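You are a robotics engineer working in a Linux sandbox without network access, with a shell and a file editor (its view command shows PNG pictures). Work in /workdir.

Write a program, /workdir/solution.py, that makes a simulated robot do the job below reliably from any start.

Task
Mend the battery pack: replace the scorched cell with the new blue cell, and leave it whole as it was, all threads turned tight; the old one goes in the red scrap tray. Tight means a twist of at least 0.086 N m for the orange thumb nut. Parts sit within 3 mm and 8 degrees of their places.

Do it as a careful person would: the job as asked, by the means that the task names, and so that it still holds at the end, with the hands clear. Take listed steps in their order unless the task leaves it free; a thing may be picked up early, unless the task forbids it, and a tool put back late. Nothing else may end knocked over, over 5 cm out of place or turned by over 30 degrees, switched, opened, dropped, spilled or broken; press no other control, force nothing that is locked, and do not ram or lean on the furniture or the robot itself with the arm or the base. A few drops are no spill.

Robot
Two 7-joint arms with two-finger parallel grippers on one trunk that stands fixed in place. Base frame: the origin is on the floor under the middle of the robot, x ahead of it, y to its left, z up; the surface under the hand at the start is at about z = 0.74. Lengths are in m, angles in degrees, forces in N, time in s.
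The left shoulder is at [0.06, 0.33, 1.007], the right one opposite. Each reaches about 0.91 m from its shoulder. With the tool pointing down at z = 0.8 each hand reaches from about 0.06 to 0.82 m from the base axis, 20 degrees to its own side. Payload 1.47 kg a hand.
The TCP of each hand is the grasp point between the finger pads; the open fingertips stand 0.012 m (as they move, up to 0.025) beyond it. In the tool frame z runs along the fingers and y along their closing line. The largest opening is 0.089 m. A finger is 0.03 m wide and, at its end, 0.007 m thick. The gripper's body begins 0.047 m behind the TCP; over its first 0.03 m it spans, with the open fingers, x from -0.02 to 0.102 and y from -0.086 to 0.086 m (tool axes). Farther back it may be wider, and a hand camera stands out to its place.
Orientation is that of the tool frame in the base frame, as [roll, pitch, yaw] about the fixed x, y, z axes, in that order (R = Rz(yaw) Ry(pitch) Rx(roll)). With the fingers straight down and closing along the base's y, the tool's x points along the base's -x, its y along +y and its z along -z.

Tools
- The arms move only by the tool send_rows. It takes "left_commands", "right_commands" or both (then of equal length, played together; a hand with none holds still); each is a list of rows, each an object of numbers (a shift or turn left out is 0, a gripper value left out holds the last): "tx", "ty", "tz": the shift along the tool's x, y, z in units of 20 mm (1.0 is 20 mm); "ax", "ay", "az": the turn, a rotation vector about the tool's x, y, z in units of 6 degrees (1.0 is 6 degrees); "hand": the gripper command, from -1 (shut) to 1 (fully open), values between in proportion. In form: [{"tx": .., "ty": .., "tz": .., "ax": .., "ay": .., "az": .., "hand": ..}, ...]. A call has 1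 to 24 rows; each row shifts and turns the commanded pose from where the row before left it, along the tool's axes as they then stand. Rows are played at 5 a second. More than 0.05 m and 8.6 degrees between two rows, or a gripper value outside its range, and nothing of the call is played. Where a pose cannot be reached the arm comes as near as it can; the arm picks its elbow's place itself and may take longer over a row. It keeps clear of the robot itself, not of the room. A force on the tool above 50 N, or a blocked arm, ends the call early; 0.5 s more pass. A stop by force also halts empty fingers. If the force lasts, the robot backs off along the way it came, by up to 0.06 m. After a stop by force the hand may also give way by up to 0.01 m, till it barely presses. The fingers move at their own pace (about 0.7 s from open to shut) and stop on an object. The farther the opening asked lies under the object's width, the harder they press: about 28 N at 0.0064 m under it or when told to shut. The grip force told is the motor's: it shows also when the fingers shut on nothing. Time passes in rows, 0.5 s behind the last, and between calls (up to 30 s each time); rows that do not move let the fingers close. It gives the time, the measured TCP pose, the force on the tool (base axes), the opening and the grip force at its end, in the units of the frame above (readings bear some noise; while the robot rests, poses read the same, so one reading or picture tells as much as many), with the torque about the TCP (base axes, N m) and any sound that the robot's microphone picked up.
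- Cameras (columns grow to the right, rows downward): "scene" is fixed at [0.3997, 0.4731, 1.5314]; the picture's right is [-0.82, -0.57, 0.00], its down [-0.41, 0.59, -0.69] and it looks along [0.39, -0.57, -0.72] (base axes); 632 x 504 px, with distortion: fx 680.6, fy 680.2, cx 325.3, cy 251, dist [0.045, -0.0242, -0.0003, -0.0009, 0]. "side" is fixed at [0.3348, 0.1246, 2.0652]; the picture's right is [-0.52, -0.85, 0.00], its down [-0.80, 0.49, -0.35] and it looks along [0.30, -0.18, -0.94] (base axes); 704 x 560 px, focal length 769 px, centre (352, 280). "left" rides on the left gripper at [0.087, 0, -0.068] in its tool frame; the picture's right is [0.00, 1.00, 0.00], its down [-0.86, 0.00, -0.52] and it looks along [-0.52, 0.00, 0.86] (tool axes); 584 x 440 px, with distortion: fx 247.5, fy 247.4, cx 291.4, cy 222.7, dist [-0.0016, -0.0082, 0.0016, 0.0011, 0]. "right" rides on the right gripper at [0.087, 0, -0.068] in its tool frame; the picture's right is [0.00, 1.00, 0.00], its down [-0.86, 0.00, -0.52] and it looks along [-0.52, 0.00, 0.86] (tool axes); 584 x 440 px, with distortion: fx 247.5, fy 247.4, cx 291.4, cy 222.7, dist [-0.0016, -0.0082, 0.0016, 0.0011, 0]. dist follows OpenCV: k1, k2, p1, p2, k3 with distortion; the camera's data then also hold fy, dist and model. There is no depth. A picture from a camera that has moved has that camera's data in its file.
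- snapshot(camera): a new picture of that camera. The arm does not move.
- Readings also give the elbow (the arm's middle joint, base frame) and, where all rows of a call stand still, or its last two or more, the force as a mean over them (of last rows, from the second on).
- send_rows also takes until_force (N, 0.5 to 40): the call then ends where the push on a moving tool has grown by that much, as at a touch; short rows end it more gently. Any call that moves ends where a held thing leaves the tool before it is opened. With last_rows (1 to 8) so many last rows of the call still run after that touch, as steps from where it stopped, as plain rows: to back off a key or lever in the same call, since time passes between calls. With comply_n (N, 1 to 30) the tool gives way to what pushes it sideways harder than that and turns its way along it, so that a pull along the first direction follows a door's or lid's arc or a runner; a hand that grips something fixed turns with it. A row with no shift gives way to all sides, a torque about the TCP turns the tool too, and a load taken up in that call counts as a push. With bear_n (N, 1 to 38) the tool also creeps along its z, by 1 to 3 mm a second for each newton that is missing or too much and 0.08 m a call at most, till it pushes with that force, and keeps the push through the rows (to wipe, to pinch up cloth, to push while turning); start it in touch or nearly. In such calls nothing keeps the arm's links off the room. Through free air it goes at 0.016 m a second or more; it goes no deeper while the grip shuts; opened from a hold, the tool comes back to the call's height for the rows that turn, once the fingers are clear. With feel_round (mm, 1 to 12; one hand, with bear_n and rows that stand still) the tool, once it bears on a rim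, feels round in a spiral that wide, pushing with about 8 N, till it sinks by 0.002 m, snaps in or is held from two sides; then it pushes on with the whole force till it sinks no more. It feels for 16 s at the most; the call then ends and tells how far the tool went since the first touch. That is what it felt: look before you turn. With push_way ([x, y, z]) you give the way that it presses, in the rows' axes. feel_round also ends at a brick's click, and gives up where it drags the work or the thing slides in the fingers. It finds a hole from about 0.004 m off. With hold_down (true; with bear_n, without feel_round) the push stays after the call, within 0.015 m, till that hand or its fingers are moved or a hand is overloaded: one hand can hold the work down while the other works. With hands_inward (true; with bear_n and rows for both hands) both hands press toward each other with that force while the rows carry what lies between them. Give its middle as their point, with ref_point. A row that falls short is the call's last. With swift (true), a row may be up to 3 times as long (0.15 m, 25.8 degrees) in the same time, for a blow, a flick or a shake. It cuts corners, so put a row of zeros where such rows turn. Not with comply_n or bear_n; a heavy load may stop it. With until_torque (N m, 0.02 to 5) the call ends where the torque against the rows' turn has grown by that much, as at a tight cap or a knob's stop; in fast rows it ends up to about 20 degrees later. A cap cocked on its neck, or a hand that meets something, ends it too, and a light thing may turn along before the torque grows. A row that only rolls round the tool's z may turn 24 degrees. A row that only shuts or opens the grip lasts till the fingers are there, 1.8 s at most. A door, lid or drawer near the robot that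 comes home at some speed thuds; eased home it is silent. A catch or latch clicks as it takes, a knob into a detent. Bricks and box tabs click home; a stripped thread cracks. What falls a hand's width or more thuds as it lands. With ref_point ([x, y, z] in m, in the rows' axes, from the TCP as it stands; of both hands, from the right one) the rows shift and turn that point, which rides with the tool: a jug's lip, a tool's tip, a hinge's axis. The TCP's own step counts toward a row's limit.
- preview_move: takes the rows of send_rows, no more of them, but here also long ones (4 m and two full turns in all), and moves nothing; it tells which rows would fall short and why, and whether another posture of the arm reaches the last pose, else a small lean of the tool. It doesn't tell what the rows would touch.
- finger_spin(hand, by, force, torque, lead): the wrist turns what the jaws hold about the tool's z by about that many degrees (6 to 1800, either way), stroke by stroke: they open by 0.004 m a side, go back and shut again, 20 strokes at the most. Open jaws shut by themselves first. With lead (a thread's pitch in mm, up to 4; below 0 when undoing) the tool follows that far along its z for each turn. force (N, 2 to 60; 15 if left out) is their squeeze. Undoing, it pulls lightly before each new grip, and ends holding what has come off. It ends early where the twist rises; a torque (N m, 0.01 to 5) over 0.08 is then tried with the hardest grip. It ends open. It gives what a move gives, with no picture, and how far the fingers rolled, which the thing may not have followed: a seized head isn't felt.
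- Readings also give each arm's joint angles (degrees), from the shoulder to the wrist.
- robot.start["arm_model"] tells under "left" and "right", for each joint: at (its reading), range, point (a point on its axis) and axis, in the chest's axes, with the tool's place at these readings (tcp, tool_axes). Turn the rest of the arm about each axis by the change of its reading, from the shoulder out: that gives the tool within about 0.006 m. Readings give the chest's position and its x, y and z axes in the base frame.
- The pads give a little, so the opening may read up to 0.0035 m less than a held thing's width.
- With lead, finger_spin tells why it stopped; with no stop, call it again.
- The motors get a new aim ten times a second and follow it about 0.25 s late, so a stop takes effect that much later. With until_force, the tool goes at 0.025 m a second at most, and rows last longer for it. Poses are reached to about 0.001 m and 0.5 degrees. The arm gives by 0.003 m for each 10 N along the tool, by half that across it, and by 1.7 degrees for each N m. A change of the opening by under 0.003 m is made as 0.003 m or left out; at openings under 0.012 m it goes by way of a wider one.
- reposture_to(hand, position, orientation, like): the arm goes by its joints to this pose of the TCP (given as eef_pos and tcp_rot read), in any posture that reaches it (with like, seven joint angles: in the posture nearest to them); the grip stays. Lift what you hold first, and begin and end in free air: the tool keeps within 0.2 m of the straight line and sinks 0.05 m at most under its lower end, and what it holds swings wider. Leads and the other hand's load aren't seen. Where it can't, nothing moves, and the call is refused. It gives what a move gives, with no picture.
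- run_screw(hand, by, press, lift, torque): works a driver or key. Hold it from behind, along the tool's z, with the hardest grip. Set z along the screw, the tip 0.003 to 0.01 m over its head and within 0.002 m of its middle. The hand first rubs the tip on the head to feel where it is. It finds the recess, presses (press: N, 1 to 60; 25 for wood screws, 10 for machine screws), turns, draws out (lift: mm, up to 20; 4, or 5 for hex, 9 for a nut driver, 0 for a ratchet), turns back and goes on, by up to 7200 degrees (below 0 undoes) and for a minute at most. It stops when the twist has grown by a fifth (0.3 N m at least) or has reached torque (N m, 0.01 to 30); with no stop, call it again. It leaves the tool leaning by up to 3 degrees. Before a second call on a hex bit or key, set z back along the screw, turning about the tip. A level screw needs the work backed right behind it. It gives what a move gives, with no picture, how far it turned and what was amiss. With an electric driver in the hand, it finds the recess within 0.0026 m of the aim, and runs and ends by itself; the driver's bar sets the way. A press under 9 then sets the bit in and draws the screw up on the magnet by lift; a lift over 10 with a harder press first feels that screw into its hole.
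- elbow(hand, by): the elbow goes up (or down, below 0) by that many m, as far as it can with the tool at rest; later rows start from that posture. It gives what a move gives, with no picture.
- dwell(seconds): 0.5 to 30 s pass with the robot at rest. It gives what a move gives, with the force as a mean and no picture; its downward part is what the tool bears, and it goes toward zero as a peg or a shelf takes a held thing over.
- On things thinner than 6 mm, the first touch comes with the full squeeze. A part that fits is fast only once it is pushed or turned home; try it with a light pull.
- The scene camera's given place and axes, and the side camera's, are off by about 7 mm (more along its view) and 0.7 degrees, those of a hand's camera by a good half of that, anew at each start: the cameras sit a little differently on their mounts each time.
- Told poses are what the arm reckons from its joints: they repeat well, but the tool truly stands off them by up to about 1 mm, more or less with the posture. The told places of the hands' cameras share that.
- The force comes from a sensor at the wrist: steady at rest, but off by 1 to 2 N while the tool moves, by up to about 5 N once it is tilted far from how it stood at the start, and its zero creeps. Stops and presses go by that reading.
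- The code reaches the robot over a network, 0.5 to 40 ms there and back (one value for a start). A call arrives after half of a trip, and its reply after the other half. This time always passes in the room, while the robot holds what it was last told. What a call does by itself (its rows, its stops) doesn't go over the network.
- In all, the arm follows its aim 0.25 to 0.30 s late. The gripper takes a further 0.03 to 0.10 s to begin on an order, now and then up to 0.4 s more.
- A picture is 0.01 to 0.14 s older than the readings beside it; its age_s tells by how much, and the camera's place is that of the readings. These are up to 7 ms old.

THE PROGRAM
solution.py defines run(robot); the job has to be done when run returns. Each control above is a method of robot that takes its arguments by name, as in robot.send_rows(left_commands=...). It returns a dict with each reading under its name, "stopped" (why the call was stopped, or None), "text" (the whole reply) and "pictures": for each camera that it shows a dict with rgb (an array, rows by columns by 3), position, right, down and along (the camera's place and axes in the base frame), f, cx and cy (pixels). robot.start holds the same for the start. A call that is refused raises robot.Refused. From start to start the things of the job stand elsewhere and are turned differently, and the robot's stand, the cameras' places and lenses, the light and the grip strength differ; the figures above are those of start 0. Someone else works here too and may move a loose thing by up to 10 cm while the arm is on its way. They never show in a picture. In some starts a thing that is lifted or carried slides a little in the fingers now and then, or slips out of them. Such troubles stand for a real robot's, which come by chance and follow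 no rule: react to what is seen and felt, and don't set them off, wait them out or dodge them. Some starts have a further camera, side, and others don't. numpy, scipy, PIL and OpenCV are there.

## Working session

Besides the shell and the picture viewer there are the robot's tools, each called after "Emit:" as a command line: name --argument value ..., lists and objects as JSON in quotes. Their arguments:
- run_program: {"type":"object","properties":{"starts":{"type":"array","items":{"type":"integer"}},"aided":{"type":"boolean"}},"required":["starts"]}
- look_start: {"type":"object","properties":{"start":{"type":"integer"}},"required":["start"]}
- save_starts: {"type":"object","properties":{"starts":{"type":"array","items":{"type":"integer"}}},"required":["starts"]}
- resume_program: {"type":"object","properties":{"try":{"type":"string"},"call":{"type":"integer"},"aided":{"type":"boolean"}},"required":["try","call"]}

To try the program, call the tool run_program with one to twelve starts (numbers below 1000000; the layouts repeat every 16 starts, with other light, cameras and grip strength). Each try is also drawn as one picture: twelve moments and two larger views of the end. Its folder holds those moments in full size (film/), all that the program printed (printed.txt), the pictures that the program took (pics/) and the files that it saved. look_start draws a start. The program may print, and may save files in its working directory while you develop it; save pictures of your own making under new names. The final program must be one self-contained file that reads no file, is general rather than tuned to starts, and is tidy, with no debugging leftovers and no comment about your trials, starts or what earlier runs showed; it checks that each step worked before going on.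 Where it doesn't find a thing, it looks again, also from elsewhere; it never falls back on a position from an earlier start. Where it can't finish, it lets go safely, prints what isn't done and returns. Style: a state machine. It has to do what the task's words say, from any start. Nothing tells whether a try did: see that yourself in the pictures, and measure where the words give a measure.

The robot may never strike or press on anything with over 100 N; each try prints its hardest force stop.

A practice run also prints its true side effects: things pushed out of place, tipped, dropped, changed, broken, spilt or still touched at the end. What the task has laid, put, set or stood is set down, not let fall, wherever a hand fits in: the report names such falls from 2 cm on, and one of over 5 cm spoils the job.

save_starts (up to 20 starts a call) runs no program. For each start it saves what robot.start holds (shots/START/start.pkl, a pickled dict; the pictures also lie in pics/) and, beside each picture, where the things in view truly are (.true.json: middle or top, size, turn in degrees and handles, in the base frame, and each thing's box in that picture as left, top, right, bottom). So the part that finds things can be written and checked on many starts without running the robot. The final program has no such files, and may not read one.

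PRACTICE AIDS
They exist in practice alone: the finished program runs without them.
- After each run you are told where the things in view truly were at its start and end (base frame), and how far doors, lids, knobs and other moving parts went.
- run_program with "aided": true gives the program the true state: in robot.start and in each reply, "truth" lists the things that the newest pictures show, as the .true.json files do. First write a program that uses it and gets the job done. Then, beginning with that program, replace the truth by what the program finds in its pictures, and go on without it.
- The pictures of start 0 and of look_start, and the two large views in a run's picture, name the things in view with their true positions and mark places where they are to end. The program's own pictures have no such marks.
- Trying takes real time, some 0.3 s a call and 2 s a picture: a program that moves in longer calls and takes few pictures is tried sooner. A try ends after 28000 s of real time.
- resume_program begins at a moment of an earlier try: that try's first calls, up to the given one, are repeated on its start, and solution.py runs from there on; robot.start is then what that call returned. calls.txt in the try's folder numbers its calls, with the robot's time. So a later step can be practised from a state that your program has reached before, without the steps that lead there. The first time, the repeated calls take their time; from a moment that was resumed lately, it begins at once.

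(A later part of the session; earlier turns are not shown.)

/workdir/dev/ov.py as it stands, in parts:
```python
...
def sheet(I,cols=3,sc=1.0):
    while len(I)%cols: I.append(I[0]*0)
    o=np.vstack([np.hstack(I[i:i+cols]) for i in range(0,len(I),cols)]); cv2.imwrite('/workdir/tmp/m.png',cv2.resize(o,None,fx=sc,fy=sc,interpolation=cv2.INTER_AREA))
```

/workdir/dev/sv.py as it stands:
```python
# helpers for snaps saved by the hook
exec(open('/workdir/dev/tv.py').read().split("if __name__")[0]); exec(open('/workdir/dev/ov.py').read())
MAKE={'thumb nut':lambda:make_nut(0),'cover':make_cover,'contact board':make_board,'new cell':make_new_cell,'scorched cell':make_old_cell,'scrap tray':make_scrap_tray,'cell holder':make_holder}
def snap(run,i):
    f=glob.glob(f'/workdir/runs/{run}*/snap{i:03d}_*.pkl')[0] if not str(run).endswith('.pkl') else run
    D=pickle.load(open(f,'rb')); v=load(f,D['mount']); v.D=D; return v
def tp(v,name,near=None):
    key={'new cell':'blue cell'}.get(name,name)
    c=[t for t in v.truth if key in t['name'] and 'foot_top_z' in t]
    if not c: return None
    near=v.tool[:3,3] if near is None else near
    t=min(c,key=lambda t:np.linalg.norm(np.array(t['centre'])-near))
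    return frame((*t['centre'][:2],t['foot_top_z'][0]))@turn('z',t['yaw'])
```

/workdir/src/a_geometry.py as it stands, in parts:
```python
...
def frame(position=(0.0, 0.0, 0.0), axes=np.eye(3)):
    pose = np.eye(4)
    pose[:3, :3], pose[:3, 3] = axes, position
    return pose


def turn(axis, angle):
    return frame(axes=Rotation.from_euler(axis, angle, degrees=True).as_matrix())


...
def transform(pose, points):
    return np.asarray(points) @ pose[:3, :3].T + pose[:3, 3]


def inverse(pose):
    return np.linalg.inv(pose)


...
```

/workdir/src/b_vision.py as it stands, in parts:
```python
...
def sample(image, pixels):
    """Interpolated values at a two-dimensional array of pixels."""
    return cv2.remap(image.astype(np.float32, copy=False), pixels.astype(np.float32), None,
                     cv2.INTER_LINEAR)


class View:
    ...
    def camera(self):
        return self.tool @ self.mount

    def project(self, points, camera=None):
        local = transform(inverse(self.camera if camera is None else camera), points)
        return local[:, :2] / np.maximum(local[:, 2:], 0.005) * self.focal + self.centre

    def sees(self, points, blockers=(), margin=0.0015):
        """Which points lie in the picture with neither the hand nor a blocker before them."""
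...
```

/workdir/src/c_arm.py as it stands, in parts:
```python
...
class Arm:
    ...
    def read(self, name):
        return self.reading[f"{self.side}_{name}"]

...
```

```bash
cd /workdir; for s in 16 24; do grep -A22 "slipped" runs/026_start$s/log.txt | grep -E "fit|seated| f |SNAP" | sed -E 's/ +/ /g' | cut -c1-150 | head -12; done; cat > tmp/t.py <<'E'
exec(open('/workdir/dev/sv.py').read())
I=[]
for run,i in (('026_start18',24),('026_start18',25),('026_start16',28),('026_start16',29),('026_start20',28),('026_start20',29)):
    v=snap(run,i); im=v.raw[:,:,::-1].copy()
    if '18' in run: im=cv2.resize(im[150:370,150:442],(584,440),interpolation=cv2.INTER_CUBIC)
    I.append(im)
sheet(I,3,1.0)
E
python tmp/t.py; grep -B22 "#197 " runs/026_start18/log.txt | grep -v "^      f" | sed -E 's/ +/ /g; s/q=.*//; s/err \[[^]]*\]//' | cut -c1-180 | tail -14
```

```text
#215 SNAP 28 empty_hands/find_lost/view_pack/look
#217 SNAP 29 empty_hands/find_lost/view_pack/look
 fit cell holder 1 sup 0.94 vis 0.61 [643.7 -48. 740. ] yaw -123.6 TRUE-ERR [-0.27 0.03 0.5 ] yaw 0.4 tilt 0
 f sup 0.97 vis 0.89 [ -5.97 1.97 -10.73] [-2.61 -5.29 1.53] 
 f sup 0.97 vis 0.89 [-5.98 1.94 -5.79] [-2.61 -5.29 1.53] 
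 seated cover None
#220 SNAP 30 empty_hands/find_lost/search/look
 fit cover 1 sup 0.62 vis 0.40 [632.6 -48.7 740. ] yaw -124.2 TRUE-ERR [-10.41 1.25 -27.99] yaw 0.8 tilt 6
 fit cover 1 sup 0.21 vis 0.97 [636.8 130.7 740. ] yaw -84.9 TRUE-ERR [ -6.19 180.67 -28. ] yaw 40.1 tilt 6
#223 SNAP 31 empty_hands/find_lost/search/look
 fit cover 1 sup 0.46 vis 0.70 [643.5 -47.5 744. ] yaw -126.2 TRUE-ERR [ 0.55 2.53 -23.98] yaw -1.2 tilt 6
 fit cover 1 sup 0.21 vis 0.98 [408.5 -40.9 740. ] yaw -90.0 TRUE-ERR [-234.54 9.11 -28. ] yaw 35.0 tilt 6
#216 SNAP 28 empty_hands/find_lost/view_pack/look
#219 SNAP 29 empty_hands/find_lost/view_pack/look
 fit cell holder 1 sup 0.94 vis 0.61 [575. 87.5 740. ] yaw -98.2 TRUE-ERR [-0.97 -0.47 0.49] yaw -0.2 tilt 0
 f sup 0.92 vis 1.00 [-0.97 -3.55 0.72] [ 1.57 -0.11 -0.01] 
 f sup 0.92 vis 1.00 [-0.94 -3.53 5.7 ] [ 1.57 -0.11 -0.01] 
 seated cover None
#222 SNAP 30 empty_hands/find_lost/search/look
 fit cover 1 sup 0.63 vis 0.34 [566. 90.4 744. ] yaw -98.2 TRUE-ERR [-11.97 1.39 -11.98] yaw -0.2 tilt 2
 fit cover 1 sup 0.44 vis 1.00 [512.8 263. 740. ] yaw -93.2 TRUE-ERR [-65.21 174.01 -16.01] yaw 4.8 tilt 2
 fit cover 1 sup 0.27 vis 1.00 [750. 208. 740.] yaw -117.9 TRUE-ERR [172. 118.96 -16. ] yaw -19.9 tilt 2
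 fit cover 1 sup 0.25 vis 1.00 [825.8 80.1 740. ] yaw -179.4 TRUE-ERR [247.79 -8.95 -16. ] yaw -81.4 tilt 2
 fit cover 1 sup 0.27 vis 0.47 [832.5 -48.3 740. ] yaw -178.7 TRUE-ERR [ 254.54 -137.29 -16. ] yaw -80.7 tilt 2
#186 t300 r undo_nut/stroke/roll n11 [0.5863, -0.0478, 0.8704] [-179.7, 0.4, 150.1] F[0.3, -3.7, 1.8] Mz-0.01 w0.0172 g27.8 
#187 t301 r undo_nut/stroke/regrip/fingers n1 [0.5853, -0.0463, 0.8692] [-179.9, -0.1, 150.2] F[0.1, -0.5, 0.6] Mz-0.01 w0.0345 g0.0 
#188 t304 r undo_nut/stroke/regrip/roll n11 [0.5855, -0.0462, 0.8693] [179.9, -0.3, -90.3] F[0.2, -0.4, 0.4] Mz-0.02 w0.0345 g0.1 
#189 t305 r undo_nut/stroke/regrip/move n2 [0.586, -0.0458, 0.8698] [179.8, -0.3, -89.8]  F[-0.1, -0.3, 0.6] Mz0.0 w0.0345 g0.0 
#190 t306 r undo_nut/stroke/regrip/twist_after n3 [0.586, -0.0458, 0.8698] [179.8, -0.3, -89.8] F[-0.1, -0.2, 0.5] Mz0.0 w0.0345 g0.0 
#191 t307 r undo_nut/stroke/regrip/grip/fingers n1 [0.5855, -0.046, 0.8696] [179.8, -0.1, -89.8] F[-1.9, -2.0, 0.6] Mz-0.01 w0.0175 g27.5 
#192 t310 r undo_nut/stroke/roll n11 [0.587, -0.0477, 0.87] [-179.9, -0.3, 150.5] F[1.3, -2.6, 0.7] Mz-0.01 w0.0175 g28.0 
#193 t312 r undo_nut/feel n10 [0.5856, -0.0456, 0.8861] [-180.0, -0.4, 150.3]  F[-0.3, -0.2, 0.3] Mz-0.01 w0.0175 g28.0 {'until_force': 3.5} 
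#194 t313 r undo_nut/park/travel/rise_to/move n2 [0.5851, -0.046, 0.9029] [-179.9, -0.4, 150.3]  F[-0.1, -0.2, 0.5] Mz-0.01 w0.0175 g27.6 
#195 t315 r undo_nut/park/travel/move n7 [0.4483, -0.0797, 0.9025] [179.8, 0.3, 149.7]  F[-0.1, -0.3, 0.7] Mz-0.01 w0.0172 g0.4 
#196 SNAP 24 undo_nut/park/look
 HELD thumb nut true-believed (tool axes) [ 0.21 -0.48 1.5 ] tilt 1 yaw 0.0
 grasp thumb nut change [-0. 0.08 3.07] [ 0. 0. -0.] now [-0. 0.08 32.07] TRUE-ERR [ 0.48 0.38 -1.57] yaw 0.0 tilt 1
#197 t317 r undo_nut/park/set_down/travel/rise_to/move n2 [0.4485, -0.0794, 0.9053] [179.8, 0.3, 149.8]  F[-0.1, -0.3, 0.2] Mz-0.01 w0.0164 g27.8 
```

View /workdir/tmp/m.png

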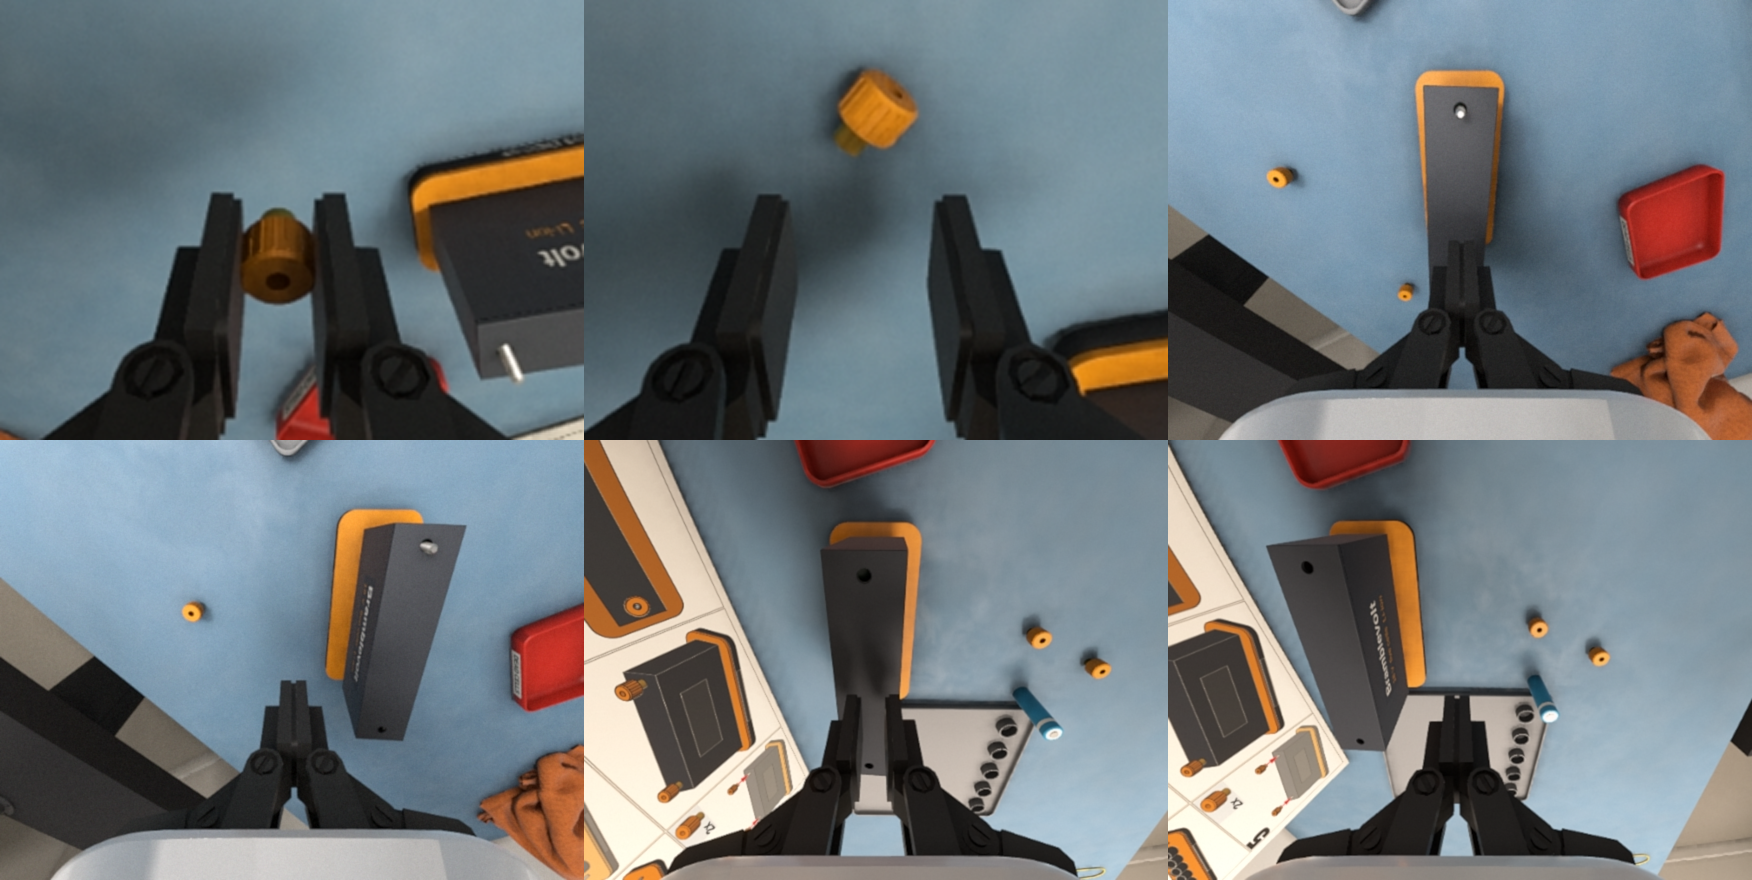

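```bash
cd /workdir; cat > tmp/t.py <<'E'
exec(open('/workdir/dev/sv.py').read())
def rect(v,T,o,a,b,w,h):
    U,V=np.meshgrid(np.linspace(0,1,w),np.linspace(0,1,h)); P=np.array(o)+U[...,None]*np.array(a)+V[...,None]*np.array(b)
    uv=v.project(transform(T,P.reshape(-1,3))).reshape(h,w,2)
    return sample(v.image,uv)[...,::-1].clip(0,255).astype(np.uint8)
rows=[]
for run in ('026_start17','026_start22','026_start23'):
    best={}
    for f in sorted(glob.glob(f'/workdir/runs/{run}/snap*.pkl')):
        if 'survey' in f or 'calib' in f: continue
        v=snap(f,0)
        T=tp(v,'cover')
        if T is not None and v.D['held']!='cover':
            for s in (1,-1):
                c=transform(inverse(T),v.camera[:3,3])-(0,0,0.04); sc=s*c[1]/np.linalg.norm(c)**3
                if v.sees(transform(T,[[-0.07,s*0.02,0.04],[0.07,s*0.02,0.04],[0,s*0.02,0.04]])).all() and sc>best.get(s,(0,))[0]: best[s]=(sc,rect(v,T,(s*0.085,s*0.0195,0.09),(-s*0.17,0,0),(0,0,-0.1),510,300))
        st=[t for t in v.D['things'] if t[0]=='new cell'][0]
        if st[1]=='TABLE':
            T=tp(v,'new cell',st[2][:3,3])
            if T is None: continue
            c=v.camera[:3,3]-T[:3,3]; T=frame(T[:3,3])@turn('z',np.degrees(np.arctan2(c[1],c[0]))); sc=np.hypot(*c[:2])/np.linalg.norm(c)**3
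            if v.sees(transform(T,[[0,0,0],[0,0,0.065]])).all() and sc>best.get(0,(0,))[0]: best[0]=(sc,rect(v,T,(0.009,-0.025,0.09),(0,0.05,0),(0,0,-0.1),150,300))
    rows.append(np.hstack([best.get(k,(0,np.zeros((300,510,3),np.uint8)))[1] for k in (1,-1,0)]))
cv2.imwrite('/workdir/tmp/m.png',np.vstack(rows))
E
python tmp/t.py
```

```text
(no output)
```

View /workdir/tmp/m.png

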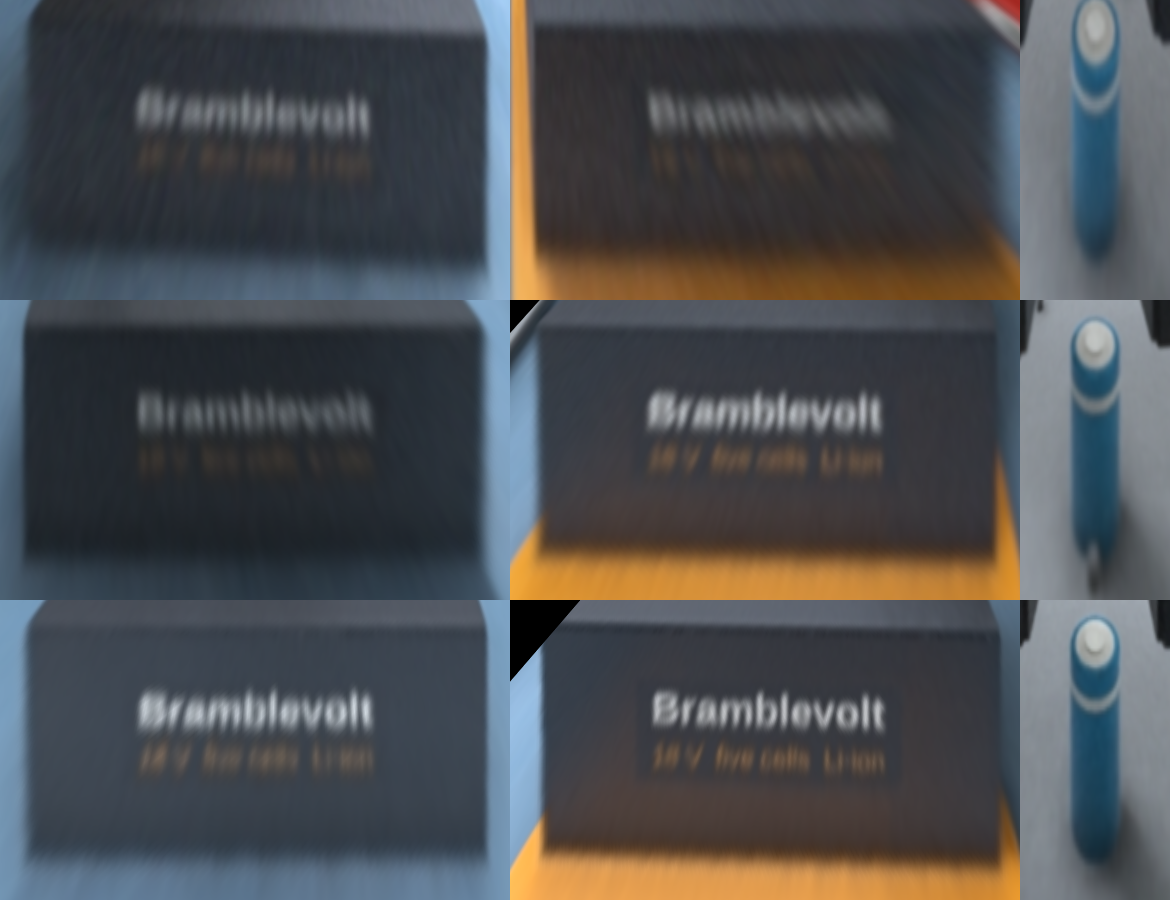

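```bash
cd /workdir; ls; ls runs | tail -20; wc -l src/*; cat build.sh; cat src/a_geometry.py
```

```text
build.sh
dev
pics
runs
shots
solution.py
src
start0
tmp
020_start6
020_start7
020_start9
021_start11
021_start13
022_start11
023_start11
024_start11
025_start14
025_start15
025_start16
025_start19
026_start16
026_start17
026_start18
026_start20
026_start21
026_start22
026_start23
026_start24
  214 src/a_geometry.py
  247 src/b_vision.py
  165 src/c_arm.py
  461 src/d_job.py
  289 src/e_fsm.py
 1376 total
#!/bin/bash
cd /workdir
cat src/a_geometry.py src/b_vision.py src/c_arm.py src/d_job.py src/e_fsm.py > solution.py
[ "$1" = final ] || cat dev/hook.py "$@" >> solution.py
python -c "import ast;ast.parse(open('solution.py').read())" && wc -l solution.py
"""Mend a battery pack: swap its scorched cell for the new one and close the pack again.

A state machine undoes the two thumb nuts, parks nuts, cover and contact board on the table,
stands the scorched cell in the scrap tray, fits the new cell and builds the pack up again.
Every part is found with the hand cameras, by fitting its known outline to colour edges, and
is looked at again just before it is gripped and just before it is set in place.

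Lengths are in metres, angles in degrees; poses are 4 x 4 matrices in the base frame.
"""
from collections import namedtuple
from enum import Enum, auto

import cv2
import numpy as np
from scipy.spatial.transform import Rotation

# ------------------------------------------------------------------------------ dimensions

TABLE = 0.74
TRAY_FLOOR = 0.004          # both trays' floors, above the table
CARRY_LEVEL = 0.874         # whatever travels stays above this height, clear of the nuts
WORK_AREA = ((0.24, 0.94), (-0.56, 0.56))

# The pack, from the middle of its foot; x runs along the row of cells.
PLATE_TOP = 0.016
STUD_X = 0.067
STUD_TOP = 0.111
SOCKETS_X = (-0.046, -0.023, 0.0, 0.023, 0.046)
THREAD_LENGTH = 0.005
THREAD_PITCH = 0.0008

MAX_OPENING = 0.0889
PAD_MIDDLE = 0.013          # beyond the TCP, of the part of the pads that grips
MAX_STRETCH = 0.636         # shoulder to wrist, with the elbow still a little bent

# -------------------------------------------------------------------------------- geometry

Box = namedtuple("Box", "pose low high")
Piece = namedtuple("Piece", "points colour coloured_up_to", defaults=(np.inf,))


def frame(position=(0.0, 0.0, 0.0), axes=np.eye(3)):
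    pose = np.eye(4)
    pose[:3, :3], pose[:3, 3] = axes, position
    return pose


def turn(axis, angle):
    return frame(axes=Rotation.from_euler(axis, angle, degrees=True).as_matrix())


def raised(pose, height):
    return frame((0.0, 0.0, height)) @ pose


def nudged(pose, twist, pivot=None):
    """The pose shifted and turned (radians) in a pivot's frame, or else about its own origin."""
    pivot = frame(pose[:3, 3]) if pivot is None else pivot
    return pivot @ frame(twist[:3], Rotation.from_rotvec(twist[3:]).as_matrix()) @ inverse(pivot) @ pose


def transform(pose, points):
    return np.asarray(points) @ pose[:3, :3].T + pose[:3, 3]


def inverse(pose):
    return np.linalg.inv(pose)


def apart(a, b):
    """Level distance between two poses."""
    return float(np.linalg.norm(a[:2, 3] - b[:2, 3]))


def angle_between(a, b):
    return float(np.degrees(Rotation.from_matrix(a[:3, :3].T @ b[:3, :3]).magnitude()))


def yaw_of(pose):
    return float(np.degrees(np.arctan2(pose[1, 0], pose[0, 0])))


def hand_pose(position, heading, pitch=0.0):
    """Fingers down, the camera's side towards `heading` and lifted by `pitch`."""
    return frame(position) @ turn("z", heading) @ turn("x", 180.0) @ turn("y", pitch)


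def prism(length, width, bottom, top, corner=0.0):
    """Corner points of an upright prism with rounded corners."""
    angles = np.radians(np.arange(3.75, 360.0, 7.5) if corner else [45.0, 135.0, 225.0, 315.0])
    cos, sin = np.cos(angles), np.sin(angles)
    ring = np.c_[np.sign(cos) * (length / 2 - corner) + corner * cos,
                 np.sign(sin) * (width / 2 - corner) + corner * sin]
    return np.vstack([np.c_[ring, np.full(len(ring), z)] for z in sorted({bottom, top})])


def rod(diameter, bottom, top):
    return prism(diameter, diameter, bottom, top, diameter / 2)


def block(length, width, bottom, top, x=0.0):
    return Box(np.eye(4), np.array([x - length / 2, -width / 2, bottom]),
               np.array([x + length / 2, width / 2, top]))


def placed(pose, boxes):
    return [Box(pose @ box.pose, box.low, box.high) for box in boxes]


def fingertip(opening):
    """How far the fingertips stand beyond the TCP; they swing on links."""
    return float(np.sqrt(0.055 ** 2 - (opening / 2 - 0.009) ** 2) - 0.030)


def finger_boxes(opening):
    """The fingers and their links, in the tool frame."""
    inner, tip = opening / 2, fingertip(opening)
    half = [((-0.015, inner, -0.05), (0.015, inner + 0.007, tip)),
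            ((-0.015, inner, -0.05), (0.015, inner + 0.015, tip - 0.013)),
            ((-0.021, inner, -0.07), (0.021, inner + 0.032, tip - 0.038)),
            ((-0.021, 0.010, -0.07), (0.021, 0.086, -0.036))]
    return [Box(turn("z", side), np.array(low), np.array(high))
            for side in (0.0, 180.0) for low, high in half]


def palm_box(front):
    return Box(np.eye(4), np.array([-0.04, -0.09, -0.25]), np.array([front, 0.09, -0.047]))


def box_distance(box, points):
    local = transform(inverse(box.pose), points)
    return np.linalg.norm(np.maximum(np.maximum(box.low - local, local - box.high), 0.0), axis=1)


def box_points(box, spacing=0.006):
    """Points spread through a box."""
    ticks = [np.linspace(low, high, int((high - low) / step) + 2)
             for low, high, step in zip(box.low, box.high, (spacing, spacing, 2 * spacing))]
    return transform(box.pose, np.stack(np.meshgrid(*ticks), axis=-1).reshape(-1, 3))


# ---------------------------------------------------------------------------------- things

class Place(Enum):
    PACK = auto()
    TABLE = auto()
    HAND = auto()
    SCRAP = auto()
    LOST = auto()


class Thing:
    """A thing's shape, from the middle of its foot, and what is known of where it is."""

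    def __init__(self, name, size, pieces, grip_height=None, opening=None, seat=None, play=(0.0, 0.0)):
        self.name = name
        self.length, self.width, self.height = size
        self.pieces = pieces            # convex pieces whose outlines show; the first is the body
        self.boxes = [block(self.length, self.width, 0.0, self.height)]
        self.grip_height = grip_height  # of the TCP above the foot
        self.opening = opening          # of the fingers on the way to it
        self.play = play                # how far it may shift along and pitch (radians) in the fingers
        self.seat = None if seat is None else frame(seat)
        self.place = Place.TABLE if seat is None else Place.PACK
        self.pose = None

    @property
    def round(self):
        return self.length == self.width


def make_holder():
    holder = Thing("cell holder", (0.172, 0.072, PLATE_TOP),
                   [Piece(prism(0.172, 0.072, 0.013, PLATE_TOP, 0.0145), "orange")])
    holder.boxes += [block(0.116, 0.022, PLATE_TOP, 0.081)]
    holder.boxes += [block(0.005, 0.005, PLATE_TOP, STUD_TOP, x) for x in (-STUD_X, STUD_X)]
    return holder


NUT_HEAD = rod(0.0179, 0.0083, 0.0194)


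def make_nut(x):
    with_collar = np.vstack([NUT_HEAD, rod(0.0085, 0.0005, 0.0005)])
    return Thing("thumb nut", (0.0179, 0.0179, 0.020), [Piece(with_collar, "orange")],
                 grip_height=0.030, opening=0.034, seat=(x, 0.0, 0.096))


def make_cover():
    return Thing("cover", (0.156, 0.039, 0.080), [Piece(prism(0.156, 0.039, 0.080, 0.080), "dark"), Piece(prism(0.156, 0.039, 0.0, 0.080), None)],
                 grip_height=0.074, opening=0.062, seat=(0.0, 0.0, PLATE_TOP), play=(0.002, 0.08))


def make_board():
    return Thing("contact board", (0.148, 0.026, 0.010),
                 [Piece(prism(0.148, 0.026, 0.009, 0.010), "green")],
                 grip_height=0.027, opening=0.046, seat=(0.0, 0.0, 0.081), play=(0.002, 0.08))


def make_new_cell():
    return Thing("new cell", (0.0184, 0.0184, 0.065),
                 [Piece(rod(0.0182, 0.0005, 0.0635), "blue", 0.046),
                  Piece(rod(0.0146, 0.0640, 0.0640), "grey")], grip_height=0.064, opening=0.040, play=(0.0, 0.03))


def make_old_cell():
    return Thing("scorched cell", (0.0184, 0.0184, 0.065), [Piece(rod(0.0182, 0.0005, 0.0635), "brown")],
                 grip_height=0.064, opening=0.040, play=(0.0, 0.03))


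def make_scrap_tray():
    shell = np.vstack([prism(0.112, 0.082, 0.001, 0.001, 0.010), prism(0.119, 0.089, 0.02, 0.0235, 0.011)])
    return Thing("scrap tray", (0.120, 0.090, 0.024), [Piece(shell, "red")])
```

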